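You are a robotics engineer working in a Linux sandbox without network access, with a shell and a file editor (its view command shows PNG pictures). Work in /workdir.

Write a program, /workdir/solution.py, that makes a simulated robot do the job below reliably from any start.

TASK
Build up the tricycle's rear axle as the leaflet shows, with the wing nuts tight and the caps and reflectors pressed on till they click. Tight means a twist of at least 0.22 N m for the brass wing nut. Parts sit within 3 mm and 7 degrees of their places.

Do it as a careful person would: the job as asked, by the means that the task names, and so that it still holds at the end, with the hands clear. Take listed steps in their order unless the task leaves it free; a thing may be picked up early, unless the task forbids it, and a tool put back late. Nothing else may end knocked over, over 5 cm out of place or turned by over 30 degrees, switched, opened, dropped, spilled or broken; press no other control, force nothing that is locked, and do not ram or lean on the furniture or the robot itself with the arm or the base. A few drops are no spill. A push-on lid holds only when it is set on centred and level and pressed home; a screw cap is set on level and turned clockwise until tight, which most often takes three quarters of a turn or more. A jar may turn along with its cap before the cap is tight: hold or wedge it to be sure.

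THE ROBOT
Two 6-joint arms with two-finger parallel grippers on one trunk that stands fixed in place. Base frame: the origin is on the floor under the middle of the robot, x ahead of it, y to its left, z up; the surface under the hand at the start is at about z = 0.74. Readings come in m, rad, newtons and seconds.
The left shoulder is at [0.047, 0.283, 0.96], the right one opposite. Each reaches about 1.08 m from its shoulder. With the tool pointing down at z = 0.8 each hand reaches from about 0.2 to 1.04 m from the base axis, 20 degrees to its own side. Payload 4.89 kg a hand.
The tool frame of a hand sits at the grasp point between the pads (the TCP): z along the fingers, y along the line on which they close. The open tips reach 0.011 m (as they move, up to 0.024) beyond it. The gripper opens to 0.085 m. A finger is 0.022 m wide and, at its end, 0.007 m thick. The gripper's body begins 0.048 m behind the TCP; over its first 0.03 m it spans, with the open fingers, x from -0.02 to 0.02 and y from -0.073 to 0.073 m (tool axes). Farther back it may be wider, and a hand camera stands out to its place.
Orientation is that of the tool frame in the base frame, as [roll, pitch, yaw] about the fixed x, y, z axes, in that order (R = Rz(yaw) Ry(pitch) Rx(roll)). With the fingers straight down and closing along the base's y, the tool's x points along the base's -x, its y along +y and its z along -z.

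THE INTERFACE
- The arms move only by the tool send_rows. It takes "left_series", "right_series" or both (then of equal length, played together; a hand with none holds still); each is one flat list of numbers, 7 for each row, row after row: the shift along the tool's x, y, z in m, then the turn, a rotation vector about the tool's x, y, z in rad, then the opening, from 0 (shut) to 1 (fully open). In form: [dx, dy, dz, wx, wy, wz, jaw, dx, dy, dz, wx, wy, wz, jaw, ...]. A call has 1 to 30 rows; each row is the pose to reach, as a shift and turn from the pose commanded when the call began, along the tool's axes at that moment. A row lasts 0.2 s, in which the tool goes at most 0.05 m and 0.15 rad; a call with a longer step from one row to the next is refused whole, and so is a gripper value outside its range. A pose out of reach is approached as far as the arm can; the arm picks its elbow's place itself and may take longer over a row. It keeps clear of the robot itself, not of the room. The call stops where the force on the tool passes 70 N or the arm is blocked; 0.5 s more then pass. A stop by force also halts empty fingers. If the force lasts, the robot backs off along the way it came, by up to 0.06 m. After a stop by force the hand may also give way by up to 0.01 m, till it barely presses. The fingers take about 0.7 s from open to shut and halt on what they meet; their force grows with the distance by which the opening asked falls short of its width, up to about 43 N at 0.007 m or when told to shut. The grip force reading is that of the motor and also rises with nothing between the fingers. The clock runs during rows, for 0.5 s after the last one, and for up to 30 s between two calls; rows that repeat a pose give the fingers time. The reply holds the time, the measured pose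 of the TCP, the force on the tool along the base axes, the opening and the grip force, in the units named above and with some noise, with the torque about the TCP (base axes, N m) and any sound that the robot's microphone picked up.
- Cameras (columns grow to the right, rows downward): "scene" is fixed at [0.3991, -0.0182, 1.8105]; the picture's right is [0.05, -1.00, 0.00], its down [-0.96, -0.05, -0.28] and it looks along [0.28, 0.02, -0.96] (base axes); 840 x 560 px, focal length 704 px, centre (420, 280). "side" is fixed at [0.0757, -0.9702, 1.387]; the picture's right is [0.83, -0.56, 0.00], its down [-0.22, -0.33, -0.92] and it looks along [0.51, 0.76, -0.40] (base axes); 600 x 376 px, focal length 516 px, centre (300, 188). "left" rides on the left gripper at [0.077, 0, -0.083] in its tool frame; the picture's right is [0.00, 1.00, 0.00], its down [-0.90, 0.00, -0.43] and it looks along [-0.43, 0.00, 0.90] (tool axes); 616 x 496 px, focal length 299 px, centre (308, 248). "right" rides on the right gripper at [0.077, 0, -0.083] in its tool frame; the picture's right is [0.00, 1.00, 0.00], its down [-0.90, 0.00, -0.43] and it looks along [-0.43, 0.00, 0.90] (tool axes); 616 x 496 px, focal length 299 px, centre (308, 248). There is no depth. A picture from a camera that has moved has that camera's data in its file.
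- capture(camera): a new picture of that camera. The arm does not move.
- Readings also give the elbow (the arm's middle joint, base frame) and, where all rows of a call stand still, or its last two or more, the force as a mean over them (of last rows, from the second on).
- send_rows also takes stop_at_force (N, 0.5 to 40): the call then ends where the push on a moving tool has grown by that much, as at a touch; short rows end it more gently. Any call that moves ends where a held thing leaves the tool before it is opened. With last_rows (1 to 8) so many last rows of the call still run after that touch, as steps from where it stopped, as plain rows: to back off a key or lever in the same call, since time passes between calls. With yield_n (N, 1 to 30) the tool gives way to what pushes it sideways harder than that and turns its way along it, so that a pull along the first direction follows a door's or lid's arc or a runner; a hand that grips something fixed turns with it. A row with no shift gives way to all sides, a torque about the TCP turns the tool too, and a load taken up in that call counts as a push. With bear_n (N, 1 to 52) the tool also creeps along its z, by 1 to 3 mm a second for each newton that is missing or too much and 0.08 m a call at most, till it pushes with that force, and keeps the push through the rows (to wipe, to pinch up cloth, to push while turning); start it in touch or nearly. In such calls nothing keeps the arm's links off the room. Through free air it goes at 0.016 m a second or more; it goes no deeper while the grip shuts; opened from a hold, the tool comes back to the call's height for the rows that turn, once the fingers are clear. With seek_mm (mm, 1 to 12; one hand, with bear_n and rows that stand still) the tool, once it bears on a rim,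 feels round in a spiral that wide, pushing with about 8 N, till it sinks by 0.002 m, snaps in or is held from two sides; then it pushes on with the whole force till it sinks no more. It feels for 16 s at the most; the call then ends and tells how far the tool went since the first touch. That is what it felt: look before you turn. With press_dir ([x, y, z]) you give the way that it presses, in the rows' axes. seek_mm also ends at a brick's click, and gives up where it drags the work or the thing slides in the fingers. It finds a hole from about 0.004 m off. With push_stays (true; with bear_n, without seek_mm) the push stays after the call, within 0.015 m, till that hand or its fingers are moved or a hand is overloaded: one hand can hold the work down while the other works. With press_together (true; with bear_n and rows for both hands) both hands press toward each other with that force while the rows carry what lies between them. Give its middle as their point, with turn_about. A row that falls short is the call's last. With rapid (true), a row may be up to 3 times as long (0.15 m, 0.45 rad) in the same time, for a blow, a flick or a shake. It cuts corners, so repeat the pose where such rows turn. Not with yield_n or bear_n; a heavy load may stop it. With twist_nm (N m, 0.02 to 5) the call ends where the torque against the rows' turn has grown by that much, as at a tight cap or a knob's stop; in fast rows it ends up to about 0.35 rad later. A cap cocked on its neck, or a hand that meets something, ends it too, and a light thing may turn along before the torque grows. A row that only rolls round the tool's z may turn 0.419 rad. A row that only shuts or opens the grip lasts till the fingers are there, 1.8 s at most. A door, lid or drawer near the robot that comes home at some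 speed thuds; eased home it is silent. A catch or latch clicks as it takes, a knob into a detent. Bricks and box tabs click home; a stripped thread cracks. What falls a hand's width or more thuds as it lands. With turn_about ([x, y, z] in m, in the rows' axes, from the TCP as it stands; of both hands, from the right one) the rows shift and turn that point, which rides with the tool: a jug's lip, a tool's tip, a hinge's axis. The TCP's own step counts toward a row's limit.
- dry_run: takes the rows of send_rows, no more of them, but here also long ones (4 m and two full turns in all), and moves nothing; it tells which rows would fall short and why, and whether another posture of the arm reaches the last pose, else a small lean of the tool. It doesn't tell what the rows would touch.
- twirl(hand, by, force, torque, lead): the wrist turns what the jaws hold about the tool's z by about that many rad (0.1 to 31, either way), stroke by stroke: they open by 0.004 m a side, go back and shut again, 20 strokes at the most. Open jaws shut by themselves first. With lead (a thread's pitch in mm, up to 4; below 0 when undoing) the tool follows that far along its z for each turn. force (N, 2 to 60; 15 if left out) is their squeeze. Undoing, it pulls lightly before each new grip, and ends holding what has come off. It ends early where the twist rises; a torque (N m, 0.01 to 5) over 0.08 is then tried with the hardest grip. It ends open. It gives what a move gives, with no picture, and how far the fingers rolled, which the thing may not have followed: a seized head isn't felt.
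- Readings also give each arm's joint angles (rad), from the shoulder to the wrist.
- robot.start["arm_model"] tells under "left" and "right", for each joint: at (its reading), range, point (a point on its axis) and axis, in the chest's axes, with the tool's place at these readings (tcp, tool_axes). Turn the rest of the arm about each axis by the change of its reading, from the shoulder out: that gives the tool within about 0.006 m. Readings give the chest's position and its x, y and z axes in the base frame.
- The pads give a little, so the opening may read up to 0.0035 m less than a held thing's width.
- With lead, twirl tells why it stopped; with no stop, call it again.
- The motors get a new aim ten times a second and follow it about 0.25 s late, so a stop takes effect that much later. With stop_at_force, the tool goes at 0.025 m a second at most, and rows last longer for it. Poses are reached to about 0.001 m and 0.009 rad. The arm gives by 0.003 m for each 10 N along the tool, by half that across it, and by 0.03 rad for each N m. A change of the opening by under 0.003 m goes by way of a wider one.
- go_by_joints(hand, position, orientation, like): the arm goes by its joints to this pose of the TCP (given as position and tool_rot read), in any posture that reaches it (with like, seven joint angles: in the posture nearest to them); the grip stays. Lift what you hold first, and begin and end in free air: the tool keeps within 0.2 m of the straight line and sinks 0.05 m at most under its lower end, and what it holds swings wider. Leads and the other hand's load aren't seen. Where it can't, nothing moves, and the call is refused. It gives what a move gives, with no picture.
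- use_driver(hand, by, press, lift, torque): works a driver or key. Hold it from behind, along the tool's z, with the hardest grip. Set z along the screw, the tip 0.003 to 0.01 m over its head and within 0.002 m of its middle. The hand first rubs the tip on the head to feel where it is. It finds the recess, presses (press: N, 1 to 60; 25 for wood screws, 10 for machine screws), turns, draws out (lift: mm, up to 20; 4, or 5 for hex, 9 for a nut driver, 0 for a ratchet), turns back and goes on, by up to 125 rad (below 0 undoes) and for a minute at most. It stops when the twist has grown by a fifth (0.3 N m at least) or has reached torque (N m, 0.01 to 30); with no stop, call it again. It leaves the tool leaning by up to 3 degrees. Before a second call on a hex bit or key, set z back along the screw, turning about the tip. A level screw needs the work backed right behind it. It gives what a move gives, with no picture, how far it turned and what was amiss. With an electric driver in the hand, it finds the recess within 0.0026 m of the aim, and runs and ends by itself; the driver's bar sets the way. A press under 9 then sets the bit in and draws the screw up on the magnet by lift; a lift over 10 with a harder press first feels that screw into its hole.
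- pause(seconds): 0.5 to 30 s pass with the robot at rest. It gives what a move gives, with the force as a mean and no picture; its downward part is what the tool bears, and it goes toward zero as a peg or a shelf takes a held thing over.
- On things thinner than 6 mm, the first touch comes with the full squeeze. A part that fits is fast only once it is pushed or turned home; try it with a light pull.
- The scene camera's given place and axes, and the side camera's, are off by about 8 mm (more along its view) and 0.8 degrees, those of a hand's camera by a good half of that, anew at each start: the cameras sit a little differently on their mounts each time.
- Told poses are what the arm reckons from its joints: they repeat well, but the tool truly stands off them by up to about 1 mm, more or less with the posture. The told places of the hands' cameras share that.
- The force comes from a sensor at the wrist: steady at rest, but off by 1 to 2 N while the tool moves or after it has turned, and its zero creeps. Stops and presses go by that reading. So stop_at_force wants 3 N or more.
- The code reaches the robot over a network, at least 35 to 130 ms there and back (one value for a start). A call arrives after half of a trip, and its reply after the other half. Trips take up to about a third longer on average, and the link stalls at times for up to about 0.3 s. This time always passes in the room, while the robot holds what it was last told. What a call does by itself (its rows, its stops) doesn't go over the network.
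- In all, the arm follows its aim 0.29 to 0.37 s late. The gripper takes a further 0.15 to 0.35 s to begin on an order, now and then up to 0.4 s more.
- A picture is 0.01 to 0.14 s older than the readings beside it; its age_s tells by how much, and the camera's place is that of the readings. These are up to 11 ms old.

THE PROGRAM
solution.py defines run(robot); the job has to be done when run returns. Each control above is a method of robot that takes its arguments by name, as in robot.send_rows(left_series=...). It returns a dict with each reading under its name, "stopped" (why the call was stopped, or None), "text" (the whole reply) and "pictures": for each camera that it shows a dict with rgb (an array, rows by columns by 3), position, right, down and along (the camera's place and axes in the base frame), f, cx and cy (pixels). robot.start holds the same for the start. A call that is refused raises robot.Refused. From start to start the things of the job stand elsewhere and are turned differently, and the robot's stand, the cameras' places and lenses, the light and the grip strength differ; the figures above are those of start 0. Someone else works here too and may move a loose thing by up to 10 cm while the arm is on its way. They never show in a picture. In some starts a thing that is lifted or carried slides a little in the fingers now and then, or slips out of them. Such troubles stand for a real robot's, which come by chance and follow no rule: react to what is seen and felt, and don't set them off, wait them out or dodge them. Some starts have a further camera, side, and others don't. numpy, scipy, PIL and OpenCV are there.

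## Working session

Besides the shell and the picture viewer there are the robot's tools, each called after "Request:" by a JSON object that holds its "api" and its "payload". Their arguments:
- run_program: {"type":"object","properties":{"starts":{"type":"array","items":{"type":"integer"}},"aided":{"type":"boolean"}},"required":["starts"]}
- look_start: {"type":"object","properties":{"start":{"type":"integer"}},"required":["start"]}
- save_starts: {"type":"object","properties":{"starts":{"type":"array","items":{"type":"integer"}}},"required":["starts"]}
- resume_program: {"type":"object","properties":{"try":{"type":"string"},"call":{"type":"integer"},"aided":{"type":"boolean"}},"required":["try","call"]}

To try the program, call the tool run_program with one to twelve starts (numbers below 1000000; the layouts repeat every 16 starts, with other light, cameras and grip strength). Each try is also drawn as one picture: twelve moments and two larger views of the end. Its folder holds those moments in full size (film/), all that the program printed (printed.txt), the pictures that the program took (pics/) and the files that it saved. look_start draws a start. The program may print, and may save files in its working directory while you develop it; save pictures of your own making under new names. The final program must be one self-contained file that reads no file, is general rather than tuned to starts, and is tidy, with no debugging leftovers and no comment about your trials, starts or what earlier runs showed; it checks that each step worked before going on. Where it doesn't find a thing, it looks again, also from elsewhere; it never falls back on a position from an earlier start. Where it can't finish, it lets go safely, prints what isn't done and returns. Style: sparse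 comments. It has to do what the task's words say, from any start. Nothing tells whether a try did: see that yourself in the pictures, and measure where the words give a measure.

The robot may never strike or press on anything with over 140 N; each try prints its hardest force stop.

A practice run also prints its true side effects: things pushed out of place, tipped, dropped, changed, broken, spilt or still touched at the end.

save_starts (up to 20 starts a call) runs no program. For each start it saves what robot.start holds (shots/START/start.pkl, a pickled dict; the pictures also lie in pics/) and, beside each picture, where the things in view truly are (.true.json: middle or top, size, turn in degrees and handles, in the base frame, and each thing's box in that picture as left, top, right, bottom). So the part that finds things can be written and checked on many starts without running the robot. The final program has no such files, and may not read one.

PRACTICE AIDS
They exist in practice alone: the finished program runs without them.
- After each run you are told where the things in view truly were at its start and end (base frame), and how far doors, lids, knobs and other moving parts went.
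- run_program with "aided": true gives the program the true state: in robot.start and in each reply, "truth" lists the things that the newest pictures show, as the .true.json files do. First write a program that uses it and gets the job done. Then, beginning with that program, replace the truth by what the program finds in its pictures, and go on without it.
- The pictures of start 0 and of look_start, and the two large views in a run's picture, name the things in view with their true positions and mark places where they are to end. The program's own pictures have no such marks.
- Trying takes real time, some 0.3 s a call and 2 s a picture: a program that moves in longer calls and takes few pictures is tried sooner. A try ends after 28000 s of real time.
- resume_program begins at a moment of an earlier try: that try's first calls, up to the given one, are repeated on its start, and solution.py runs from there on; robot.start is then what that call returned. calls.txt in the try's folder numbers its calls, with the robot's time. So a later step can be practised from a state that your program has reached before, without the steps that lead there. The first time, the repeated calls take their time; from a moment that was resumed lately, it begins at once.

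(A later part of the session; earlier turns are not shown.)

```bash
cd /workdir && cat src/50_hand.py src/60_plan.py
```

```text
# ---------------------------------------------------------------- one arm

SIDES = ('left', 1), ('right', -1)
CAMERA = mm(77, 0, -83)
UPPER_ARM, FOREARM, WRIST_ASIDE, WRIST_AHEAD, HAND_LENGTH = 0.425, 0.392, 0.134, 0.1, 0.242
ROLL_LIMIT = np.radians(168)
GIVE = mm(0.15, 0.15, 0.3)


class Hand:
    """pose is the tool's pose as read, aim the pose that it was last told to take."""

    def __init__(self, robot, reply, name, side, frame, obstacles):
        self.robot, self.name, self.side, self.obstacles = robot, name, side, obstacles
        self.seat, self.gain = np.zeros(6), 1.0
        self.load, self.held_gap = None, 0.0
        self.reply, self.heard = reply, []
        self.set_frame(frame)
        self.opening = min(self.gap, OPEN)

    def set_frame(self, frame):
        start = self.robot.start
        self.frame, self.to_bench = frame, ~Pose(frame[:3], exp(Z * frame[3]))
        self.shoulder = self.to_bench(np.add(start['chest position'], start['arm_model'][self.name]['point'][0]))
        self.read(self.reply)
        self.aim, self.free_moves = self.pose, 1

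    def read(self, reply):
        def reading(key):
            return np.array(reply[f'{self.name}_{key}'])

        self.reply, self.stopped = reply, reply['stopped']
        self.pose = self.to_bench @ Pose(reading('position'), Rotation.from_euler('xyz', reading('tool_rot')).as_matrix())
        self.force = self.to_bench.R @ reading('contact_force')
        self.torque = self.to_bench.R @ reading('wrist_torque')
        self.gap = float(reading('finger_gap'))
        self.heard += re.findall('snap|pop', ' '.join(re.findall('^heard.*', reply['text'], re.M)))

    def look(self):
        view = View(self.robot.capture(camera=self.name)['pictures'][self.name], self.frame, self.seat, self.gain)
        view.no_finger = view.mask([finger for points in (PAD, np.vstack([PAD[PAD[:, 2] < -0.012], KNUCKLE]))
                                    for finger in np.split(self.pose(fingers(points, self.gap)), 2)], 0.001)
        return view

    # -- what the arm can do

    def wrist(self, p, pointing):
        """The wrist's centre, the normal of the arm's plane and the axis of the middle wrist joint."""
        centre = p - HAND_LENGTH * pointing
        x, y, _ = centre - self.shoulder
        heading = np.arctan2(y, x) + self.side * np.arcsin(min(1, WRIST_ASIDE / np.hypot(x, y)))
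        inward = self.side * np.array([np.sin(heading), -np.cos(heading), 0])
        return centre, inward, -self.side * unit(cross(pointing, inward))

    def roll(self, pose):
        ahead = self.wrist(pose.p, pose.z)[2] @ pose.R
        return np.arctan2(ahead[1], -ahead[0])

    def spare_reach(self, pose):
        """How much farther the arm could stretch; below zero if it cannot take this pose."""
        centre, inward, ahead = self.wrist(pose.p, pose.z)
        stretch = norm(centre - WRIST_AHEAD * ahead - WRIST_ASIDE * inward - self.shoulder)
        if stretch < 0.25 or abs(inward @ pose.z) > 0.95 or ahead @ pose.R[:, 0] > -np.cos(ROLL_LIMIT):
            return -1.0
        return UPPER_ARM + FOREARM - 0.0008 - stretch

    def clearance(self, places, R, gap, boxes, load=None):
        """Least room round the hand, the wrist and the load, for each place of the TCP."""
        places = np.atleast_2d(places)
        centre, inward, ahead = self.wrist(places[0], R[:, 2])
        root = centre - WRIST_AHEAD * ahead - WRIST_ASIDE * inward
        links = np.vstack([centre + np.outer([0, -0.05, -0.11], ahead), root + np.outer([0.07, -0.01], inward),
                           root + np.outer([0.07, 0.14], unit(self.shoulder - root))])
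        groups = [(fingers(PAD, gap), 0), (fingers(KNUCKLE, gap), 0.002), (BODY, 0.005), ((links - places[0]) @ R, 0.06)]
        if load is not None:
            groups.append((load, 0))
        return np.min([distance(np.vstack(places[:, None] + points @ R.T), boxes).reshape(len(places), -1).min(1) - margin
                       for points, margin in groups], 0)

    def within_reach(self, pose):
        """The pose, drawn in toward the shoulder as far as need be."""
        inward = unit((self.shoulder - pose.p) * [1, 1, 0])
        steps = (pose.shifted(inward * d) for d in np.arange(0, 0.3, 0.003))
        return next((step for step in steps if self.spare_reach(step) > 0), pose)

    def leg(self, start, end):
        """Poses along a straight line, a row apart, with the wrist rolling the way it is free to."""
        lean = [swing(-Z, start.z), swing(-Z, end.z)]
        roll = [self.roll(start), self.roll(end)]

        def pose(t):
            p = start.p + t * (end.p - start.p)
            z = exp(lean[0] + t * (lean[1] - lean[0])) @ -Z
            x = exp(z * (roll[0] + t * (roll[1] - roll[0]))) @ -self.wrist(p, z)[2]
            return Pose(p, np.c_[x, cross(z, x), z])

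        ts = np.linspace(0, 1, 25)
        coarse = [pose(t) for t in ts]
        steps = [max(norm(b.p - a.p) / 0.045, norm(log(a.R.T @ b.R)) / 0.13, 1e-6) for a, b in zip(coarse, coarse[1:])]
        along = np.r_[0, np.cumsum(steps)]
        return [pose(t) for t in np.interp(np.linspace(0, along[-1], int(along[-1]) + 2)[1:], along, ts)]

    def route(self, goal, gap):
        """The lowest way up, across and down that keeps clear of everything."""
        boxes, ends = np.array(self.obstacles()), [self.aim, goal]

        def passable(start, end, need):
            leg = self.leg(start, end)
            if all(self.spare_reach(b) > -0.001 and norm(log(a.R.T @ b.R)) < 0.147
                   and self.clearance(np.linspace(b.p, a.p, 4)[:3], b.R, gap, boxes, self.load).min() > need
                   for a, b in zip([start] + leg, leg)):
                return leg + leg[-1:]

        def raised(pose, height, back):
            shift = unit((self.shoulder - pose.p) * [1, 1, 0]) * back + Z * max(0, height - pose.p[2])
            return self.within_reach(pose.shifted(shift)) if shift.any() else pose

        needs = [min(0.015, self.clearance(*pose, gap, boxes, self.load)[0] - 0.002) for pose in ends]
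        for back, height in itertools.product((0, 0.05, 0.12, 0.2), (0, 0.1, 0.13, 0.16, 0.19, 0.22, 0.25, 0.3, 0.36)):
            a, b = [raised(pose, height, back) for pose in ends]
            poses = []
            for start, end, need in ((ends[0], a, needs[0]), (a, b, 0.015), (b, ends[1], needs[1])):
                leg = [] if start is end else passable(start, end, need)
                if leg is None:
                    break
                poses += leg
            else:
                return poses

    # -- moving

    def play(self, poses, openings=None, **options):
        rows = list(zip(poses, openings or [self.opening] * len(poses)))
        while rows:
            batch, rows, start = rows[:30], rows[30:], self.aim
            series = [np.r_[(~start)(pose.p), log(start.R.T @ pose.R), np.clip(opening / OPEN, 0, 1)]
                      for pose, opening in batch]
            self.read(self.robot.send_rows(**{f'{self.name}_series': np.ravel(series).tolist()}, **options))
            self.aim, self.opening = batch[-1]
            self.follow_aim(start, options)
            if self.load is not None and self.gap < max(self.held_gap - 0.0025, 0.0005):
                raise Moved(f'the part has slipped in the {self.name} hand')
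            if self.stopped and not options and (self.load is not None or 'left the tool' not in self.stopped):
                raise Retry(f'the {self.name} hand was stopped: {self.stopped}')
            if self.stopped:
                break

    def follow_aim(self, start, options):
        """Keeps aim in step with the robot's own, which a stop or a press changes."""
        way, miss = self.aim.p - start.p, ~self.aim @ self.pose
        if 'bear_n' in options:
            pressed = np.array(options['press_dir'])
            depth = max(0, -self.force @ self.aim.R @ pressed) * GIVE[2]
            self.aim, self.free_moves = Pose(self.pose(pressed * depth), self.aim.R), 0
        elif self.stopped and 'stop_at_force' in options and norm(log(miss.R)) < 0.03:
            self.aim = Pose(start.p + unit(way) * (unit(way) @ (self.pose.p - start.p)), self.aim.R)
            self.free_moves = min(self.free_moves, 2)
        elif self.stopped or not options and norm(way) > 0.002 and (norm(miss.p) > 0.003 or norm(log(miss.R)) > 0.03):
            self.aim, self.free_moves = self.pose, 1
        elif not options and norm(way) > 0.002:
            self.free_moves = min(self.free_moves + 1, 6)
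            self.aim = self.aim @ Pose(miss.p / self.free_moves, exp(log(miss.R) / max(self.free_moves, 3)))

    def travel(self, goal, opening=None):
        opening = self.opening if opening is None else opening
        poses = self.route(self.within_reach(goal), opening or self.gap)
        if not poses:
            raise Retry(f'the {self.name} hand has no clear way')
        self.play(poses, [opening] * len(poses))

    def line(self, goal, step):
        shift, spin = goal.p - self.aim.p, log(self.aim.R.T @ goal.R)
        n = int(max(norm(shift) / step, norm(spin) / 0.13)) + 1
        return [Pose(self.aim.p + shift * k / n, self.aim.R @ exp(spin * k / n)) for k in range(1, n + 1)]

    def move(self, goal, step=0.02):
        self.play(self.line(goal, step) + [goal])

    def shift(self, way, step=0.02):
        self.move(self.aim.shifted(way), step)

    def push(self, way, step, force):
        """Shifts the tool until it meets this force; tells whether it did."""
        self.play(self.line(self.aim.shifted(way), step), stop_at_force=force)
        return bool(self.stopped)

    def press(self, direction, force, poses=None, **options):
        """Bears on in this direction, then lets up; gives the pose reached."""
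        self.play(poses or [self.aim] * 10, bear_n=force, press_dir=(direction @ self.aim.R).tolist(), **options)
        reached = self.pose
        self.play(self.line(Pose(reached.p - direction * force * 3e-5, self.aim.R), 0.005))
        return reached

    def set_opening(self, opening):
        self.play([self.aim] * 2, [opening] * 2)

    def park(self):
        spot = Pose(mm(-260, self.side * 490, 280), tool(-self.side * 60, 10))
        if norm(self.pose.p - spot.p) > 0.02:
            self.travel(spot)

    # -- looking

    def viewpoints(self, target, nearest, boxes):
        """Poses from which the camera sees the target, with the way from the target to the camera."""
        found, sight, hazards = [], unit(np.array([-0.3, 0, 1])), self.obstacles()
        around = target + lattice((-0.012, 0.012), (-0.012, 0.012), (0.004,))
        for yaw, tilt in itertools.product(range(-150, 181, 30), (-15, 0, 15, 30, 45, 60)):
            R = tool(yaw, tilt)
            for away in nearest + np.array([0, 0.05, 0.12, 0.2]):
                pose = Pose(target - R @ (CAMERA + sight * away), R)
                if self.spare_reach(pose) > 0.005 and self.clearance(*pose, OPEN, hazards)[0] > 0.025:
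                    covered = hidden(pose(CAMERA), around, boxes).mean()
                    found.append((pose, pose(CAMERA) - target, 200 * away + 100 * covered + 0.2 * abs(tilt)))
                    break
        return found

    def calibrate(self):
        s, views, spots = self.side, [], []
        stations = [((-110, 300), 0, 25, 0.27), ((-110, 260), 85, 15, 0.23), ((-130, 260), 0, -25, 0.22),
                    ((-60, 150), -45, 25, 0.25), ((-130, 220), -95, 15, 0.2),
                    ((-130, 290), 40, 0, 0.2), ((-130, 290), -50, -15, 0.2), ((-140, 240), 0, 35, 0.2)]
        for (x, y), yaw, tilt, away in stations:
            R = tool(s * yaw, tilt)
            pose = Pose(mm(x, s * y, 10) - R @ (CAMERA + np.array([-0.43, 0, 0.9]) * away), R)
            for _ in range(20):
                if self.spare_reach(pose) < 0.01:
                    pose = pose.shifted(-0.015 * X)
                elif self.clearance(*pose, OPEN, self.obstacles())[0] < 0.03:
                    pose = pose.shifted(0.015 * Z)
            self.travel(pose, OPEN)
            view = self.look()
            if not views:
                self.gain = view.wood_gain()
                view.balance(self.gain)
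            views.append(view)
            spots.append(find_screws(view))
            if len(views) >= 5:
                frame, seat, hits = fit_screws(views, spots, self.frame, self.seat)
                if (hits >= 3).sum() >= 5:
                    self.seat = seat
                    self.set_frame(frame)
                    return views
        raise GiveUp(f'the {self.name} camera does not find the screws of the fixtures')


# ---------------------------------------------------------------- choosing a hand and a grip

SLACK = 0.009
STAND_OFF = 0.035
LIFT = 0.03
FIRST_TURN = 180
BENCH_SPOTS = lattice((-30, 35), (-252, 252), (0,)) / 1000
SPOTS = np.vstack([BENCH_SPOTS, mm((-8, 0, 124), (-130, -325, 8), (-140, 325, 21), (-50, -440, 0))])

# grip is the tool's pose in the part's frame; start and end are poses of the part
Plan = namedtuple('Plan', 'cost hand grip width start end')


def tilt_cost(pointing_z):
    tilt = np.degrees(np.arccos(np.clip(-pointing_z, -1, 1)))
    return np.where(tilt < 91, (tilt / 50) ** 2, np.inf)


def grip_costs(hand, grip, pose, way, boxes):
    """Cost of each place of the grip with the part in this pose, free to move along the way."""
    costs, gap = np.full(len(grip.places), np.inf), grip.width + SLACK
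    R, places = pose.R @ grip.R, pose(grip.places)
    path = places.mean(0) + np.array([way, 0.6 * way, -STAND_OFF * R[:, 2], -0.6 * STAND_OFF * R[:, 2]])
    if (tilt_cost(R[2, 2]) < np.inf and all(hand.spare_reach(Pose(p, R)) > -0.008 for p in path)
            and hand.clearance(path, R, gap, boxes).min() > 0):
        open_ones = distance(np.vstack(places[:, None] + fingers(PAD[::4], gap) @ R.T), boxes)
        for k in np.flatnonzero(open_ones.reshape(len(places), -1).min(1) > 0):
            spare = hand.spare_reach(Pose(places[k], R))
            room = min(hand.clearance(places[k], R, gap, boxes)[0],
                       distance(places[k] + fingers(PAD[::4], grip.width + 0.002) @ R.T, boxes).min())
            if spare > 0.001 and room > 0.0003:
                costs[k] = tilt_cost(R[2, 2]) + 3 * np.exp(-room / 0.0015) + np.exp(-spare / 0.02)
    return costs


def moves(hands, part, start, ends, way, boxes, extra=0, grips=None, span=1):
    """Plans that take the part from start to one of the ends against the way, best first.

    The grip has to do for span ends in a row; extra is a further cost of each end.
    """
    @functools.cache
    def leaving(n, j):
        return grip_costs(*takings[n][:2], ends[j % len(ends)], way, boxes)

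    shape, boxes, takings, found = part.shape, np.array(boxes), [], {}
    starts = [start.spun(a) for a in shape.spins]
    if shape.reversible:
        starts += [pose @ Pose(np.zeros(3), DOWN) for pose in starts]
    for hand, grip in itertools.product(hands, grips or shape.grips):
        base = grip.costs + max(0, 0.3 - 3 * hand.side * (start.p[1] + ends[0].p[1]))
        base += sum(old.hand is hand and np.allclose(old.grip.R, grip.R) for old in part.failures)
        takings.append((hand, grip, np.array([base + grip_costs(hand, grip, pose, LIFT * Z, boxes) for pose in starts])))
    turned = np.arccos(np.clip([[(np.sum(a.R * b.R) - 1) / 2 for b in ends] for a in starts], -1, 1))
    between = 0.3 * turned + 1.5 * (turned > 0.15) * (shape is not NUT) + extra
    ups = np.array([end.R[2] for end in ends])
    bounds = np.array([costs.min(1)[:, None] + between + tilt_cost(ups @ grip.R[:, 2]) for _, grip, costs in takings])
    given = set()
    for n, i, j in zip(*np.unravel_index(bounds.argsort(None), bounds.shape)):
        for end in sorted(found.keys() - given, key=lambda end: found[end].cost):
            if found[end].cost <= bounds[n, i, j]:
                given.add(end)
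                yield found[end]
        if bounds[n, i, j] == np.inf:
            break
        hand, grip, costs = takings[n]
        if j not in given:
            costs = costs[i] + between[i, j] + np.max([leaving(n, j - k) for k in range(span)], 0)
            if costs.min() < (found[j].cost if j in found else np.inf):
                found[j] = Plan(costs.min(), hand, Pose(grip.places[costs.argmin()], grip.R), grip.width, starts[i], ends[j])
    yield from sorted((found[end] for end in found.keys() - given), key=lambda plan: plan.cost)


def plan_fit(hands, part, start, boxes):
    shape, home = part.shape, part.home
    if shape is not NUT:
        return next(moves(hands, part, start, [home.spun(a) for a in shape.spins], home.z * (part.run + 0.008), boxes), None)
    if angle(start.z, Z) < 1:
        ends = [home.shifted(part.run * Z).spun(a) for a in range(0, 360, 15)]
        grips = [grip for grip in shape.grips if grip.width < 0.02 and grip.R[2, 2] < -0.95]
        plan = next(moves(hands, part, start, ends, 0.008 * Z, boxes, 0, grips, FIRST_TURN // 15 + 1), None)
        return plan and plan._replace(end=plan.end.shifted(-part.run * Z))


def free_spots(shape, spots, boxes):
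    return [spot for spot in spots if distance(spot, boxes)[0] < 0.002
            and distance(spot, [b for b in boxes if b[1, 2] > spot[2] + 0.002])[0] > shape.radius + 0.012]


def resting(shape, spot, R):
    return Pose(spot - R @ shape.middle * [1, 1, 0] - Z * (shape.points @ R[2]).min(), R)


def plan_regrip(hands, part, start, boxes):
    """A move that sets the part up for fitting: a nut on its foot, any other part in or on its cradle."""
    shape, store = part.shape, part.store
    if shape is NUT:
        ends = [resting(NUT, spot, turn(Z, a) @ turn(X, tip)) for spot in free_spots(NUT, SPOTS, boxes)
                for tip in (0, 14, 28) if tip <= angle(start.z, Z) for a in range(0, 360, 30)]
    elif shape is WASHER and abs(start.z[2]) > 0.7:
        ends = [resting(WASHER, np.r_[store.p[:2], 0.013], turn(Z, a)) for a in shape.spins]
    else:
        ends = [Pose(store.p, turn(Z, a) @ store.R).spun(b) for a in (0, 180) for b in shape.spins]
    tipped = np.array([angle(end.z, Z) / 14 * (shape is NUT) for end in ends])
    far = 3 * norm([end.p - start.p for end in ends], axis=1)
    for plan in itertools.islice(moves(hands, part, start, ends, LIFT * Z, boxes, tipped + far), 8):
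        if plan_fit(hands, part, squared_up(shape, plan.end, 30), boxes):
            return plan


def plan_next(hands, part, start, boxes):
    return plan_fit(hands, part, start, boxes) or plan_regrip(hands, part, start, boxes)


def plan_detour(hands, part, start, boxes, spots, later_boxes):
    """A move to the open bench, lying as it does, from where the part can be taken further."""
    ends = [resting(part.shape, spot, turn(Z, a) @ start.R)
            for spot in free_spots(part.shape, spots, boxes) for a in range(0, 360, 45)]
    best, far = None, np.array([3 * norm(end.p - start.p) for end in ends])
    for k, plan in enumerate(moves(hands, part, start, ends, LIFT * Z, boxes, far) if ends else []):
        if best and best.cost < plan.cost + 3.5 + 0.7 * k:
            break
        then = plan_next(hands, part, plan.end, later_boxes)
        if then and (not best or plan.cost + then.cost < best.cost):
            best = plan._replace(cost=plan.cost + then.cost)
    return best
```

```bash
cd /workdir && cat src/70_search.py src/80_job.py
```

```text
# ---------------------------------------------------------------- keeping track of the parts

AREAS = np.array([(-110, -200, 10), (-90, -400, 10), (20, -170, 10), (-160, 0, 10), (140, -300, 10), (60, -520, 10),
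                  (-90, 0, 10), (-110, 200, 10), (20, 170, 10), (120, 300, 10), (-80, 370, 10), (70, 0, 80)]) / 1000


class Station:
    """The hands and the parts; a part whose pose is None has to be looked for."""

    def __init__(self, robot):
        self.robot, self.parts, self.hands, self.held = robot, leaflet(), [], None

    def obstacles(self, without=None):
        return FIXTURES + [b for part in self.parts if part.pose and part not in (without, self.held)
                           for b in part.shape.boxes(part.pose)]

    def hazards(self):
        """The obstacles, and a layer over the bench as high as any part that is not found yet."""
        return self.obstacles() + [box((-240, 290), (-700, 440), (-999, 2000 * part.shape.radius + 10))
                                   for part in self.parts if not part.pose]

    def use(self, hand):
        for other in self.hands:
            if other is not hand:
                other.park()
        return hand

    def get_bearings(self):
        """Finds the bench and sets up both hands; gives the views taken on the way."""
        def take_hands(frame):
            self.hands = [Hand(self.robot, reply, name, side, frame, self.hazards) for name, side in SIDES]

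        reply, cameras = self.robot.start, ('scene', 'left', 'right')
        frame, score = find_bench([View(reply['pictures'][name]) for name in cameras])
        note('bench', frame * 1e3, score)
        if score < 0.5:
            take_hands(frame)
            for hand in self.hands:
                hand.move(hand.aim.shifted(mm(-60, 80 * hand.side, 60)).spun(40 * hand.side))
            reply = self.hands[-1].reply
            frame, score = find_bench([View(self.robot.capture(camera=name)['pictures'][name]) for name in cameras])
            if score < 0.4:
                raise GiveUp('the axle stand is not in sight')
        take_hands(frame)
        return [view for hand in self.hands for view in self.use(hand).calibrate()]

    def sight(self, hand, part, pose, shifts=(X, Y)):
        """Where a new picture shows the part near this pose, if it does."""
        seen, edges = snap([hand.look()], part.shape, pose, self.obstacles(part), shifts, Z if part.shape is NUT else ())
        note('sight', part.name, (seen.p - pose.p) * 1e3, round(edges, 2))
        return seen if edges > 0.4 else None

    def masked(self, view, part):
        """The view with the known things marked, so that they are not taken for this part."""
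        brass, grey = [], GREY_BODIES + [lattice(*DECK.T)] * (part.shape is WHEEL)
        for other in self.parts:
            if other.pose and other is not part:
                (brass if other.shape.colour in ('brass', 'orange') else grey).extend(map(other.pose, other.shape.pieces))
        view.no_brass, view.no_grey = view.mask(brass), view.mask(grey)
        return view

    def views_of(self, part, spot, nearest):
        """Takes one view of the spot after another, each from a new side."""
        choices = [(hand, hand.viewpoints(spot, nearest, self.obstacles())) for hand in self.hands]
        hand, options = max(choices, key=lambda choice: len(choice[1]) + 100 * choice[0].side * spot[1])
        ways = []
        while options:
            pose, way, _ = options.pop(np.argmin([
                cost + 12 * norm(log(hand.pose.R.T @ pose.R)) + 150 * sum(np.exp(-angle(way, old) / 20) for old in ways)
                for pose, way, cost in options]))
            if self.use(hand).route(pose, OPEN):
                hand.travel(pose, OPEN)
                ways.append(way)
                yield self.masked(hand.look(), part)

    def inspect(self, part, spot, guess):
        """Sets the part's pose if it lies at this spot; gives the views taken."""
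        shape, boxes, views, fits = part.shape, self.obstacles(), [], []
        guesses = [guess] if guess and norm(guess.p - spot) < shape.radius + 0.03 else []
        for view in itertools.islice(self.views_of(part, spot, 0.15 + 1.3 * shape.radius), 5):
            views.append(view)
            if len(views) >= 3:
                fits.append(find_pose(views, shape, spot, boxes, guesses))
                note('inspect', part.name, spot * 1e3, fits[-1].pose.p * 1e3, angle(fits[-1].pose.z, Z), *fits[-1][1:])
                if fits[-1].edges > 0.58 or fits[-1].edges + fits[-1].colour < 0.9:
                    break
        for pose, colour, edges in sorted(fits, key=lambda fit: fit.edges):
            air = distance(pose(shape.points), boxes).min()
            if edges > 0.45 and edges + 0.5 * colour > 0.82 and -0.015 < air < 0.005:
                part.pose = pose.shifted(-Z * air) if abs(air) < 0.0015 else pose
        return views

    def find(self, part, guess=None, views=()):
        """Looks for the part in this pose, then all over the bench, then once more from other sides."""
        def try_spots(least):
            for score, spot in likely_spots(views, part.shape, self.obstacles())[:6]:
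                if not part.pose and score > least and all(norm(spot - old) > 0.015 for old in tried):
                    note('spot', round(score, 2), spot * 1e3)
                    tried.append(spot)
                    views.extend(self.inspect(part, spot, part.store))
            return part.pose

        part.pose, tried, plain = None, [], 0.2 if part.shape is PIN else 0.33
        views, areas = [self.masked(view, part) for view in views], AREAS
        if guess:
            views += self.inspect(part, guess(part.shape.middle), guess)
            areas = sorted(AREAS, key=lambda area: norm(area - guess.p))
        sweeps = [self.views_of(part, area, 0.3) for area in areas]
        for least in (plain, 0.12):
            for sweep in sweeps:
                if part.pose or try_spots(least):
                    return
                views.extend(itertools.islice(sweep, 1))
        raise GiveUp(f'the {part.name} is nowhere to be seen')


# ---------------------------------------------------------------- the job

ATTEMPTS = 8
TIGHT = 0.35


class Job(Station):
    def run(self):
        views = self.get_bearings()
        nuts = [part for part in self.parts if part.shape is NUT]
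        for nut in nuts:
            self.find(nut, views=views)
        nuts[0].pose, nuts[1].pose = sorted((nut.pose for nut in nuts), key=lambda pose: -pose.z[2])
        for nut in sorted(nuts, key=lambda nut: nut.pose.p[0]):
            self.persist(self.clear_away, nut)
        for part in self.parts:
            self.persist(self.mount, part)
            if part.shape is NUT:
                self.tighten(part)
            part.done = True

    def persist(self, step, part):
        """Repeats the step till it tells that it is done."""
        for _ in range(ATTEMPTS):
            start, self.plan = part.pose, None
            try:
                if step(part):
                    return
            except Retry as trouble:
                print(f'{part.name}: {trouble}')
                if self.plan and not isinstance(trouble, Moved):
                    part.failures.append(self.plan)
                self.put_back()
                rests = distance(part.pose(part.shape.points), self.obstacles(part)).min() < 0.005
                self.find(part, part.pose if rests else start)
        raise GiveUp(f'the {part.name} has not gone on in {ATTEMPTS} attempts')

    def clear_away(self, nut):
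        """Moves a wing nut that would be hard to get at once the wheels are on."""
        now = self.obstacles(nut)
        later = FIXTURES + [b + [[-0.008], [0.008]] if part.shape is WHEEL else b
                            for part in self.parts if part is not nut
                            for b in part.shape.boxes(part.pose if part.shape in (NUT, REFLECTOR) else part.home)]
        plan = plan_next(self.hands, nut, nut.pose, later)
        if not plan or plan.cost > (4.5 if angle(nut.pose.z, Z) < 1 else 10):
            plan = plan_detour(self.hands, nut, nut.pose, now, BENCH_SPOTS, later)
            if plan:
                self.pick(nut, plan)
                self.set_down(plan.end)
        return True

    def mount(self, part):
        boxes = self.obstacles(part)
        plan = plan_fit(self.hands, part, part.pose, boxes)
        if plan:
            self.pick(part, plan)
            self.fit()
            return True
        plan = (plan_regrip(self.hands, part, part.pose, boxes)
                or plan_detour(self.hands, part, part.pose, boxes, SPOTS, boxes))
        if not plan:
            raise GiveUp(f'the {part.name} lies where the fingers cannot get at it')
        self.pick(part, plan)
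        self.set_down(plan.end)

    # -- taking up and putting down

    def pick(self, part, plan):
        note('plan', part.name, plan)
        self.plan, hand, start = plan, self.use(plan.hand), plan.start
        goal = start @ plan.grip
        hand.travel(goal.shifted(-STAND_OFF * goal.z), plan.width + SLACK)
        seen = self.sight(hand, part, start)
        part.doubted = not part.doubted and (not seen or norm(seen.p - start.p) > 0.004)
        if part.doubted:
            raise Moved('it is not where it was')
        if seen and (0.0015 if part.pose is part.store else 0) < norm(seen.p - start.p) < 0.004:
            start, goal = seen, seen @ plan.grip
            hand.move(hand.within_reach(goal.shifted(-0.8 * STAND_OFF * goal.z)))
        flat = np.ptp(start(part.shape.points)[:, 2]) < 0.005
        if hand.push(goal.p - hand.aim.p, 0.003, 5) or flat and hand.push(-0.003 * Z, 0.0003, 3):
            hand.shift(-0.001 * goal.z)
            if norm(hand.aim.p - goal.p) > 0.0035:
                hand.shift(-STAND_OFF * goal.z)
                raise Retry('a finger has met something')
        hand.set_opening(0)
        note('gripped', (hand.pose.p - goal.p) * 1e3, hand.gap, hand.force)
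        if not max(0.0007, plan.width - 0.004) < hand.gap < plan.width + 0.002:
            self.let_go()
            raise Retry('the fingers have missed it')
        grip = ~Pose((~hand.pose)(start.p) - Y * (~hand.pose)(goal.p)[1], plan.grip.R.T)
        self.plan, self.held = plan._replace(grip=grip, start=start), part
        hand.load, hand.held_gap = (~grip)(np.vstack(part.shape.cells)), hand.gap
        if not part.sits(start) and hand.push(hand.within_reach(hand.aim.shifted(LIFT * Z)).p - hand.aim.p, 0.005, 15):
            raise Retry('it does not come up')

    def carried(self):
        return self.plan.hand.pose @ ~self.plan.grip

    def let_go(self):
        hand = self.plan.hand
        self.held = hand.load = None
        hand.set_opening(max(self.plan.width, hand.gap) + SLACK)
        hand.move(hand.within_reach(hand.aim.shifted(-STAND_OFF * hand.aim.z)), 0.01)

    def lower(self, pose):
        part, hand = self.held, self.plan.hand
        hand.travel((pose @ self.plan.grip).shifted(LIFT * Z))
        if not hand.push(-(LIFT - 0.006) * Z, 0.004, 6):
            hand.push(-0.009 * Z, 0.001, 4)
        note('lowered', (self.carried().p - pose.p) * 1e3, bool(hand.stopped))
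        part.pose = pose.shifted((self.carried().p - pose.p) * [1, 1, 0])
        self.let_go()

    def set_down(self, pose):
        part, shape = self.held, self.held.shape
        self.lower(pose)
        if shape is NUT and angle(pose.z, Z) < 30:
            foot = min(NUT.points, key=lambda point: point @ pose.R[2])
            R = squared_up(NUT, pose, 30).R
            part.pose = Pose(part.pose(foot) - R @ foot, R)
        seen = self.sight(self.plan.hand, part, part.pose)
        if not seen:
            raise Moved('it has not stayed as it was set down')
        part.pose = seen

    def put_back(self):
        """Empties the hand: a part that would fall goes back where it was taken from."""
        if self.held:
            part, hand = self.held, self.plan.hand
            hand.held_gap = 0
            try:
                hand.set_opening(0)
                if not part.sits(self.carried()) and norm(self.carried().p - self.plan.start.p) > 0.005:
                    if norm(self.carried().p - part.home.p) < part.run + 0.01:
                        hand.push(part.home.z * (part.run + 0.015 - self.short()), 0.004, 15)
                    if not hand.stopped:
                        self.lower(self.plan.start)
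            except Retry:
                pass
        if self.held:
            self.held.pose = self.carried()
            self.let_go()

    # -- fitting

    def short(self):
        """How far the held part still has to go."""
        return (self.carried().p - self.held.home.p) @ self.held.home.z

    def fit(self):
        part, hand = self.held, self.plan.hand
        hand.heard = []
        if not part.sits(self.plan.start):
            self.offer(part, hand)
        if part.shape is NUT:
            self.start_thread(hand)
        elif part.shape in (CAP, REFLECTOR):
            self.click(part, hand)
        else:
            self.slide(part, hand)
        part.pose = self.plan.end if part.shape is not NUT else Pose(part.home.p + self.short() * Z, self.carried().R)
        self.let_go()
        seen = self.sight(hand, part, part.pose)
        if not seen:
            self.find(part, part.pose)
            seen = part.pose
        offset = (~part.home)(seen.p)
        if not part.sits(seen) or part.shape is not NUT and offset[2] > 0.0025 or hand.heard[-1:] == ['pop']:
            raise Retry('it has not stayed in its place')
        if part.shape is NUT:
            part.pose = seen

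    def offer(self, part, hand):
        """Brings the part's hole onto the axle, stud or peg, or the pin's point into its hole."""
        out = part.home.z
        hand.travel((self.plan.end @ self.plan.grip).shifted(out * (part.run + 0.014)))
        across = hand.pose.R.T[::2] if part.shape.radius > 0.05 else unit(cross(out, hand.pose.R[:, 1]))
        seen = self.sight(hand, part, self.carried(), across)
        if seen and norm(seen.p - self.carried().p) > 0.0025 and not part.failures:
            self.plan = self.plan._replace(grip=~Pose(seen.p, self.carried().R) @ hand.pose)
        hand.move((self.plan.end @ self.plan.grip).shifted(out * (part.run + 0.005)))
        met = hand.push(-out * 0.01, 0.001, 4)
        if met and part.shape is not NUT and self.short() > max(0.0025, part.run - 0.005):
            note('rim', (self.carried().p - part.home.p) * 1e3)
            hand.press(-out, 8, seek_mm=4)
            note('sought', (self.carried().p - part.home.p) * 1e3)

    def slide(self, part, hand):
        for force in (5, 7, 9):
            if self.short() > 0.0012:
                hand.push(-part.home.z * (self.short() + 0.003), 0.004, force)
                note('slid', self.short() * 1e3, hand.force, bool(hand.stopped))
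        if self.short() > 0.0025:
            raise Retry('it does not slide home')

    def click(self, part, hand):
        out = part.home.z
        self.slide(part, hand)
        for force in (7, 11, 16, 22):
            if hand.heard[-1:] != ['snap']:
                hand.press(-out, force)
                note('pressed', force, self.short() * 1e3, hand.force, hand.heard)
        if hand.heard[-1:] != ['snap'] and not hand.push(out * 0.004, 0.0005, 3):
            raise Retry('it does not click')

    def start_thread(self, hand):
        grip = self.plan.grip
        nut, turns = hand.aim @ ~grip, np.linspace(0, FIRST_TURN, 25)
        for force in (5, 7, 9):
            note('on stud', self.carried().p * 1e3)
            hand.press(-Z, force, [nut.spun(-a) @ grip for a in turns[1:]])
            caught = hand.push(0.004 * Z, 0.0005, 3)
            note('pull', caught, self.carried().p * 1e3)
            if caught:
                return
            nut = Pose(np.r_[nut.p[:2], self.carried().p[2]], nut.R)
            hand.play([nut.spun(-a) @ grip for a in turns[::-1]])
        raise Retry('it does not catch the thread')

    def tighten(self, nut):
        """The half-open fingers drive the wings like a fork, half a turn at a stroke."""
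        def sweep(start, end, step):
            return [level.spun(roll) for roll in np.linspace(start, end, int(abs(end - start) / step) + 2)]

        def roll_of(R):
            return np.degrees(hand.roll(Pose(above, R)))

        hand, above = self.use(self.plan.hand), nut.home.p + 0.031 * Z
        wide, fork, lag, end = 0.052, 0.021, 36, 110
        level, wings = Pose(above, DOWN).spun(-roll_of(DOWN)), roll_of(squared_up(NUT, nut.pose, 30).R @ DOWN)
        for stroke in range(24):
            wings = (wings + 165) % 180 - 165
            if stroke:
                poses = sweep(roll_of(hand.aim.R), wings, 23)
                hand.play(poses, [wide] * len(poses))
            else:
                hand.travel(level.spun(wings).shifted(0.03 * Z), wide)
                hand.move(level.spun(wings), 0.01)
            hand.set_opening(fork)
            hand.play(sweep(wings, end, 20 if stroke < 8 else 8)[1:], twist_nm=0.3)
            twists = [hand.torque[2]] if hand.stopped else []
            while 0 < len(twists) < 9 and twists[-1] - twists[0] < TIGHT + 0.05:
                hand.play([hand.aim.spun(4)])
                twists.append(hand.torque[2])
            wings = max(wings, roll_of(hand.aim.R) - lag)
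            if twists:
                # the sensor's zero wanders as the wrist turns, so the twist is read off its release
                hand.set_opening(wide)
                note('stroke', stroke, np.array(twists) * 100, hand.torque[2] * 100, hand.heard)
                if twists[-1] - hand.torque[2] > TIGHT:
                    break
        else:
            raise GiveUp(f'the {nut.name} does not get tight')
        nut.pose = Pose(nut.home.p, level.spun(wings).R @ DOWN)
        hand.move(hand.within_reach(hand.aim.shifted(STAND_OFF * Z)), 0.01)
        self.sight(hand, nut, nut.pose)


def run(robot):
    job = Job(robot)
    for step in (job.run, job.put_back, *[lambda k=k: job.hands[k:] and job.hands[k].park() for k in (0, 1)]):
        try:
            step()
        except (GiveUp, Retry, robot.Refused) as trouble:
            print(f'Stopped: {trouble}.')
    undone = [part.name for part in job.parts if not part.done]
    print(f"Not done: {', '.join(undone)}." if undone else 'The rear axle is built up.')
```

```bash
cd /workdir && cat src/30_vision.py src/40_fit.py src/42_edges.py src/44_find.py
```

```text
# ---------------------------------------------------------------- seeing

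WOOD = np.array([1.0, 0.74, 0.46], np.float32)


def ramp(value, zero, one):
    return np.clip((value - zero) / (one - zero), 0, 1)


class View:
    """A picture, with its camera's pose in the bench frame."""

    def __init__(self, picture, frame=np.zeros(4), seat=np.zeros(6), gain=1.0):
        self.raw = picture['rgb'].astype(np.float32)
        axes = np.array([picture['right'], picture['down'], picture['along']]).T
        self.told = np.array(picture['position']), Rotation.from_matrix(axes).as_matrix()
        self.f = picture['f']
        self.centre = np.array([picture['cx'], picture['cy']]) - 0.5
        self.size = np.array(self.raw.shape[1::-1])
        self.no_finger = self.no_grey = self.no_brass = self.mask([])
        self.tones = np.log(self.raw + 25) @ np.float32([[0.3, 1.5, 0], [0.5, -1.5, 1], [0.2, 0, -1]])
        self.place(frame, seat)
        self.balance(gain)

    def place(self, frame, seat):
        """frame: the bench's x, y, z and yaw in the base frame; seat: the camera's shift and turn."""
        o, R = self.told
        back = exp(-Z * frame[3])
        self.o, self.R = back @ (o + R @ seat[:3] - frame[:3]), back @ R @ exp(seat[3:])

    def balance(self, gain):
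        r, g, b = np.moveaxis(cv2.GaussianBlur(self.raw, (0, 0), 0.6) * gain, 2, 0)
        self.light, self.green, self.blue = r, (g + 3) / (r + 3), (b + 3) / (g + 3)

    def wood_gain(self):
        """Colour gains that give the bench top its usual hue."""
        top = lattice(np.arange(-0.2, 0.08, 0.01), np.arange(-0.46, 0.42, 0.01), (0,))
        rgb = self.sample(self.raw, top)
        wood = np.median(rgb[(rgb[:, 0] > 60) & (rgb[:, 1] > 1.2 * rgb[:, 2])], 0)
        return WOOD * wood[0] / wood

    def project(self, points):
        c = (points - self.o) @ self.R
        return c[..., :2] / np.maximum(c[..., 2:], 1e-3) * self.f + self.centre

    def shows(self, uv, border=0):
        return ((uv >= border) & (uv <= self.size - 1 - border)).all(-1)

    def sample(self, image, points):
        uv = np.round(self.project(points)).astype(int)
        inside = self.shows(uv)
        uv[~inside] = 0
        values = image[uv[..., 1], uv[..., 0]]
        values[~inside] = 0
        return values

    def rays(self, uv):
        return ((uv - self.centre) / self.f) @ self.R[:, :2].T + self.R[:, 2]

    def on_level(self, uv, z):
        ray = self.rays(uv)
        return self.o + ray * (z - self.o[2]) / min(ray[2], -1e-3)

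    def mask(self, bodies, margin=0.002):
        """Zero where the picture shows one of these convex bodies."""
        mask = np.ones(self.raw.shape[:2], np.float32)
        for points in bodies:
            depths = (points - self.o) @ self.R[:, 2]
            if depths.max() > 0.03:
                outline = cv2.convexHull(self.project(points[depths > 0.01]).round().astype(np.int32))
                cv2.fillConvexPoly(mask, outline, 0)
                cv2.polylines(mask, [outline], True, 0, int(2 * margin * self.f / depths.max()) + 1)
        return mask


def find_bench(views):
    """Rough frame of the bench, from the colours of the big parts, and how well they agree."""
    marks = [
        (lambda v: (v.green < 0.5) & (v.blue > 0.6) & (v.light > 50),
         lattice((-45, -20, 15, 40), range(-77, 78, 22), (118,))),
        (lambda v: v.green > 0.55,
         np.vstack([lattice((-45, -20, 15, 40), (-100, 100), (118,)),
                    lattice((-70, 58), range(-77, 78, 22), (110,))])),
        (lambda v: (v.green > 0.8) & (v.blue > 0.8) & (v.light < 100),
         np.vstack([lattice((-160, -120), (260, 300, 350, 390), (27,)),
                    lattice((20, 50, 80), (-350, 350), (146,))])),
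        (lambda v: (v.green < 0.6) & (v.blue < 0.45),
         lattice((-158,), (-388, -380, -372, -278, -270, -262), (28,)))]
    maps = [[cv2.GaussianBlur(test(v).astype(np.float32), (0, 0), 3) for v in views] for test, _ in marks]

    def best(xs, ys, yaws):
        origins, found = lattice(xs, ys, (0.74,)), []
        for yaw in yaws:
            score = 0
            for (_, points), images in zip(marks, maps):
                points = origins[:, None] + points / 1000 @ exp(Z * yaw).T
                seen = np.array([v.sample(image, points) for v, image in zip(views, images)])
                score += (seen.max(0) + seen.mean(0)).mean(1) / (2 * len(marks))
            found.append((np.r_[origins[score.argmax()], yaw], score.max()))
        return max(found, key=lambda f: f[1])

    (x, y, _, yaw), _ = best(np.arange(0.55, 1.1, 0.012), np.arange(-0.35, 0.45, 0.012), np.arange(-0.4, 0.41, 0.05))
    fine = np.arange(-0.015, 0.0151, 0.003)
    return best(x + fine, y + fine, yaw + 3 * fine)


def find_screws(view):
    """Centres of the small grey spots that lie on wood."""
    grey = view.green * view.blue
    labels, _ = ndimage.label(grey > 0.78)
    spots = []
    for i, (rows, cols) in enumerate(ndimage.find_objects(labels), 1):
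        corner = np.array([cols.start, rows.start]) - 5
        if not view.shows(np.array([corner, [cols.stop + 5, rows.stop + 5]])).all():
            continue
        patch = np.s_[rows.start - 5:rows.stop + 5, cols.start - 5:cols.stop + 5]
        spot = labels[patch] == i
        if not 7 <= spot.sum() <= 500:
            continue
        inner = ndimage.binary_dilation(spot, iterations=2)
        around = grey[patch][ndimage.binary_dilation(inner, iterations=2) & ~inner]
        weight = ramp(grey[patch], min(np.median(around) + 0.1, 0.75), 0.95) * inner
        if around.max() < 0.76 and around.min() > 0.3:
            spots.append(corner + ndimage.center_of_mass(weight)[::-1])
    return np.reshape(spots, (-1, 2))


def fit_screws(views, spots, frame, seat):
    """Bench frame and camera seat that put the screws on the spots; also the hits in each view."""
    def place(v):
        for view in views:
            view.place(v[:4], v[4:])

    def offsets():
        return [(k, j, uv, (view.on_level(uv, screw[2]) - screw)[:2])
                for k, view in enumerate(views) for uv in spots[k] for j, screw in enumerate(SCREWS)]

    def misfit(v):
        place(v)
        return np.r_[np.ravel([views[k].project(SCREWS[j]) - uv for k, j, uv, _ in hits]),
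                     (v[2] - 0.74) / 0.02, v[4:7] / 0.02, v[7:] / 0.04]

    v = np.r_[frame, seat]
    place(v)
    shifts = np.array([d for *_, d in offsets() if norm(d) < 0.035] + [np.zeros(2)])
    votes = np.exp(-(norm(shifts[:, None] - shifts, axis=2) / 0.007) ** 2).sum(1)
    v[:3] += exp(Z * v[3]) @ np.r_[shifts[votes.argmax()], 0]
    for radius, scale in ((0.016, 3.0), (0.006, 1.0), (0.003, 0.5)):
        place(v)
        hits = [hit for hit in offsets() if norm(hit[3]) < radius]
        v = least_squares(misfit, v, loss='soft_l1', f_scale=scale, x_scale=1e-3).x
    errors = norm(misfit(v)[:-7].reshape(-1, 2), axis=1)
    return v[:4], v[4:], np.bincount([h[0] for h, e in zip(hits, errors) if e < 1.5], minlength=len(views))


def colour_map(view, colour):
    """How much each pixel has this colour, and how far that can be told."""
    light, green, blue, grey = view.light, view.green, view.blue, view.green * view.blue
    plain = view.no_finger * view.no_grey
    if colour == 'brass':
        glare = ramp(light, 170, 210) * ramp(green, 0.86, 0.92)
        seen = np.maximum(ramp(green - blue, 0.17, 0.31) * ramp(green, 0.45, 0.55), glare * plain)
        sure = np.maximum(seen, view.no_finger * (1 - glare))
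    elif colour == 'orange':
        seen = ramp(green, 0.64, 0.54) * ramp(blue, 0.55, 0.4)
        sure = np.maximum(seen, view.no_finger)
    else:
        wood = cv2.medianBlur(np.uint8(100 * np.clip(grey, 0.44, 1 if colour == 'steel' else 0.6)), 71) / np.float32(100)
        seen, sure = ramp(grey - wood, 0.08, 0.2) * ramp(green, 0.7, 0.82), plain
        if colour in ('black', 'wheel'):
            seen = np.maximum(seen, ramp(75 * grey - light, -8, 4))
        if colour == 'wheel':
            seen = np.maximum(seen, ramp(blue - green, 0.05, 0.2))
    return seen * (sure > 0) * view.no_brass, sure * view.no_brass


def hull_of(uv):
    return cv2.convexHull(uv.astype(np.float32), returnPoints=False)[:, 0]


def outside(uv, corners):
    """Distance in pixels from the convex hull of the corners, below zero within it."""
    hull = corners[hull_of(corners)]
    normals = (np.roll(hull, -1, 0) - hull)[:, ::-1] * [1, -1]
    normals /= norm(normals, axis=1, keepdims=True) + 1e-12
    return (normals @ uv.T - (normals * hull).sum(1, keepdims=True)).max(0)


class Patch:
    """The pixels of a view round the spot where a part is thought to be."""

    def __init__(self, view, shape, middle, boxes):
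        self.view, self.shape = view, shape
        depth = max((middle - view.o) @ view.R[:, 2], 0.05)
        self.scale = view.f / depth
        radius = (shape.radius + 0.013) * self.scale
        self.step = int(radius / 30) + 1
        steps = np.arange(-radius, radius, self.step)
        grid = lattice(steps, steps)
        self.uv = np.round(grid[norm(grid, axis=1) < radius] + view.project(middle))
        points = view.o + view.rays(self.uv) * depth
        self.seen, sure = [view.sample(cv2.GaussianBlur(image, (0, 0), 0.35 * self.step), points)
                           for image in colour_map(view, shape.colour)]
        standing = [b for b in boxes if b[1, 2] > middle[2] - 0.004]
        self.weight = sure * ~hidden(view.o, points, standing)

    def outline(self, pose):
        d = np.min([outside(self.uv, self.view.project(pose(piece))) for piece in self.shape.pieces], 0)
        if self.shape.bore:
            d = np.maximum(d, -np.max([outside(self.uv, self.view.project(pose(rim))) for rim in self.shape.bore], 0))
        return d

    def misfit(self, pose, blur):
        model = 0.5 - 0.5 * np.tanh(self.outline(pose) / (blur * (0.6 + 0.4 * self.step)))
        return self.weight * (model - self.seen) * (self.step / self.scale / self.shape.radius)

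    def overlap(self, pose):
        d = self.outline(pose)
        model, near = self.weight * (d < 0), self.weight * (d < 0.005 * self.scale)
        return np.array([2 * model @ self.seen, model.sum() + near @ self.seen, 0.3 * (d < 0).sum()]) / len(d)


def agreement(patches, pose):
    """From 0 to 1: how well the part in this pose covers its colour in the pictures."""
    shared, both, least = sum(patch.overlap(pose) for patch in patches)
    return shared / max(both, least, 1e-9)


def refine(patches, pose, turns):
    """The pose near this one that covers the part's colour best."""
    shape, turns = patches[0].shape, np.reshape(turns, (-1, 3))
    middle = pose(shape.middle)

    def moved(v):
        R = exp(v[3:] @ turns)
        return Pose(middle + shape.radius * v[:3] + R @ (pose.p - middle), R @ pose.R)

    def misfit(v):
        return np.concatenate([patch.misfit(moved(v), 2) for patch in patches] + [0.05 * v])

    return moved(least_squares(misfit, np.zeros(3 + len(turns)), x_scale=0.2, xtol=2e-2, ftol=3e-3, max_nfev=12).x)


def centre_of(patches, guess):
    """Where the rays through the colour's centre in each patch meet."""
    A, b = np.diag([0.001, 0.001, 0.1]), np.zeros(3)
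    for patch in patches:
        mass = patch.seen ** 2 * patch.weight
        if mass.sum() > 3:
            ray = unit(patch.view.rays(mass @ patch.uv / mass.sum()))
            across = np.eye(3) - np.outer(ray, ray)
            A, b = A + across, b + across @ (patch.view.o - guess)
    return guess + np.linalg.solve(A, b)


def edge_points(view, shape, pose, boxes):
    """Points on the part's outline and rims that the view shows, with their normals in the picture."""
    pieces = [pose(piece) for piece in shape.pieces]
    corners = [view.project(piece) for piece in pieces]
    loops = [piece[hull_of(uv)] for piece, uv in zip(pieces, corners)]
    facing_us = pose.z @ unit(view.o - pose.p)
    loops += [pose(rim) for rim in shape.rims if facing_us * np.sign(rim[0, 2] - shape.middle[2]) > 0.25]
    spacing, found = max(2, 0.07 * shape.radius * view.f / norm(view.o - pose.p)), []
    for k, loop in enumerate(loops):
        loop = np.vstack([loop, loop[:1]])
        sides = np.diff(view.project(loop), axis=0)
        along = np.r_[0, np.cumsum(norm(sides, axis=1))]
        at = np.arange(0.1, min(along[-1], 200 * spacing), spacing)
        points = np.array([np.interp(at, along, column) for column in loop.T]).T
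        sides, uv = sides[np.searchsorted(along, at) - 1], view.project(points)
        shown = (view.sample(view.no_finger, points) > 0) & ~hidden(view.o, points + 0.015 * (view.o - points), boxes)
        for other in corners[:k] + corners[k + 1:] if k < len(pieces) else []:
            shown &= outside(uv, other) > 0.5
        found.append(np.c_[points, sides[:, ::-1] * [1, -1] / norm(sides, axis=1, keepdims=True)][shown])
    return np.split(np.vstack(found), [3], axis=1)


def edge_strength(view, points, normals, offsets):
    """From 0 to 1: how plain an edge lies at each of these pixel offsets from each point."""
    across = np.r_[offsets[0] - [1.5, 1, 0.5], offsets, offsets[-1] + [0.5, 1, 1.5]]
    lines = view.project(points)[:, None] + across[:, None] * normals[:, None]
    tones = np.mean([cv2.remap(view.tones, np.float32(lines + aside * normals[:, None, ::-1] * [1, -1]), None,
                               cv2.INTER_CUBIC, borderMode=cv2.BORDER_REPLICATE) for aside in (-1, 0, 1)], 0)
    steps = norm(tones[:, 4:] - tones[:, :-4], axis=2)
    crest = steps[:, 1:-1] >= np.maximum(steps[:, 2:], steps[:, :-2])
    return crest * steps[:, 1:-1] ** 2 / (steps[:, 1:-1] ** 2 + 0.15 ** 2)


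def snap(views, shape, pose, boxes, shifts=np.eye(3), turns=np.eye(3), reaches=(5, 4, 3, 2, 2, 1.5, 1.2, 1.2)):
    """Draws the pose onto the edges in the views; also gives the share of its edges that are seen."""
    shifts, turns = np.reshape(shifts, (-1, 3)), np.reshape(turns, (-1, 3)) / shape.radius
    offsets, share = np.arange(-10, 10.1, 0.5), 0
    for reach in reaches:
        middle, rows, strengths = pose(shape.middle), [], []
        for view in views:
            points, normals = edge_points(view, shape, pose, boxes)
            if len(points):
                c = (points - view.o) @ view.R
                slope = np.c_[normals, -(normals * c[:, :2]).sum(1) / c[:, 2]] @ view.R.T * view.f / c[:, 2:]
                rows.append(np.c_[slope @ shifts.T, np.cross(points - middle, slope) @ turns.T])
                strengths.append(edge_strength(view, points, normals, offsets))
        if not rows:
            return pose, 0
        rows, likely = np.vstack(rows), np.vstack(strengths) * np.exp(-0.5 * (offsets / reach) ** 2)
        weights, share = likely.max(1), likely.max(1).mean()
        v = np.linalg.solve(rows.T * weights @ rows + 2e6 * np.eye(rows.shape[1]),
                            rows.T * weights @ offsets[likely.argmax(1)])
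        R = exp(v[len(shifts):] @ turns)
        pose = Pose(middle + v[:len(shifts)] @ shifts + R @ (pose.p - middle), R @ pose.R)
    return pose, share


Fit = namedtuple('Fit', 'pose colour edges')


def socket_showing(views, shape, pose):
    """Above zero if the dark hole of a cap or reflector is at the end that this pose has it at."""
    votes = 0
    for view, end in itertools.product(views, (-1, 1)):
        face = Pose(pose(end * shape.points[:, 2].max() * Z), pose.R)
        if end * pose.z @ unit(view.o - face.p) > 0.3:
            hole, around = [np.median(view.sample(view.light, face(rings([(r, 0)])))) + 3 for r in (1.7, 8)]
            votes -= end * np.clip(np.log(around / hole) - 0.3, -0.3, 0.3)
    return votes


def squared_up(shape, pose, within):
    """The pose with its axis upright or level, if it is nearly so."""
    for axis in (Z, -Z, pose.z * [1, 1, 0]):
        if angle(pose.z, axis) < within:
            R = exp(swing(pose.z, axis)) @ pose.R
            return Pose(pose(shape.middle) - R @ shape.middle, R)
    return pose


def find_pose(views, shape, middle, boxes, guesses):
    """Pose of a part that lies somehow near this spot, and how well its colour and its edges show."""
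    def patches_at(spot):
        return [Patch(view, shape, spot, boxes) for view in views]

    def trial(patches, pose, turns, bonus):
        pose, edges = snap(views, shape, pose, boxes, turns=turns)
        colour = agreement(patches, pose)
        socket = socket_showing(views, shape, pose) if shape in (CAP, REFLECTOR) else 0
        return edges + colour + 0.2 * socket + bonus, pose, colour, turns

    trials = [trial(patches_at(guess(shape.middle)), guess, Z, 0.1) for guess in guesses]
    for _ in range(3):
        middle = centre_of(patches_at(middle), middle)
    patches = patches_at(middle)
    for tilt in (0, 45, 90) if shape.reversible or shape is TREAD else (0, 45, 90, 125, 180):
        turns = [turn(Z, yaw) @ turn(X, tilt) for yaw in range(0, 360, 20)]
        poses = [Pose(middle - R @ shape.middle, R) for R in turns]
        costs = np.array([sum(norm(patch.misfit(pose, 3)) ** 2 for patch in patches) for pose in poses])
        dips = [k for k in costs.argsort() if costs[k] <= min(costs[k - 1], costs[k - len(costs) + 1])]
        for k in dips[:3 if tilt % 180 else 1]:
            trials.append(trial(patches, refine(patches, poses[k], np.eye(3)), np.eye(3), 0))
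            if tilt % 90 == 0:
                trials.append(trial(patches, refine(patches, poses[k], Z), Z, 0.06))
    _, pose, colour, turns = max(trials, key=lambda trial: trial[0])
    pose, edges = snap(views, shape, pose, boxes, turns=turns)
    return Fit(squared_up(shape, pose, 4), colour, edges)


def likely_spots(views, shape, boxes):
    """Places on the bench and the fixtures where the views show the part's colour, best first."""
    xs, ys = np.arange(-0.224, 0.29, 0.004), np.arange(-0.66, 0.43, 0.004)
    bench, maps, found = lattice(xs, ys, (0,)), [colour_map(view, shape.colour) for view in views], []
    grown = np.array(boxes) + [mm(-3, -3, -3), mm(3, 3, 1)]
    for level in (0.012, 0.128):
        points = bench + level * Z
        rests = distance(points - 0.014 * Z, FIXTURES) < 0
        total, weight = np.zeros((2, len(points)))
        for view, (seen, sure) in zip(views, maps):
            share = view.sample(sure, points[rests]) * ~hidden(view.o, points[rests], grown)
            share /= norm(points[rests] - view.o, axis=1) ** 2
            total[rests] += share * view.sample(cv2.blur(seen ** 2, (3, 3)), points[rests])
            weight[rests] += share
        total, weight = [cv2.GaussianBlur(a.reshape(len(xs), -1), (0, 0), shape.radius / 0.016) for a in (total, weight)]
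        score = total / (weight + 3)
        peaks = ((score == ndimage.maximum_filter(score, 11)) & (score > 0.12)).ravel()
        found += zip(score.ravel()[peaks], points[peaks])
    return sorted(found, key=lambda f: -f[0])
```

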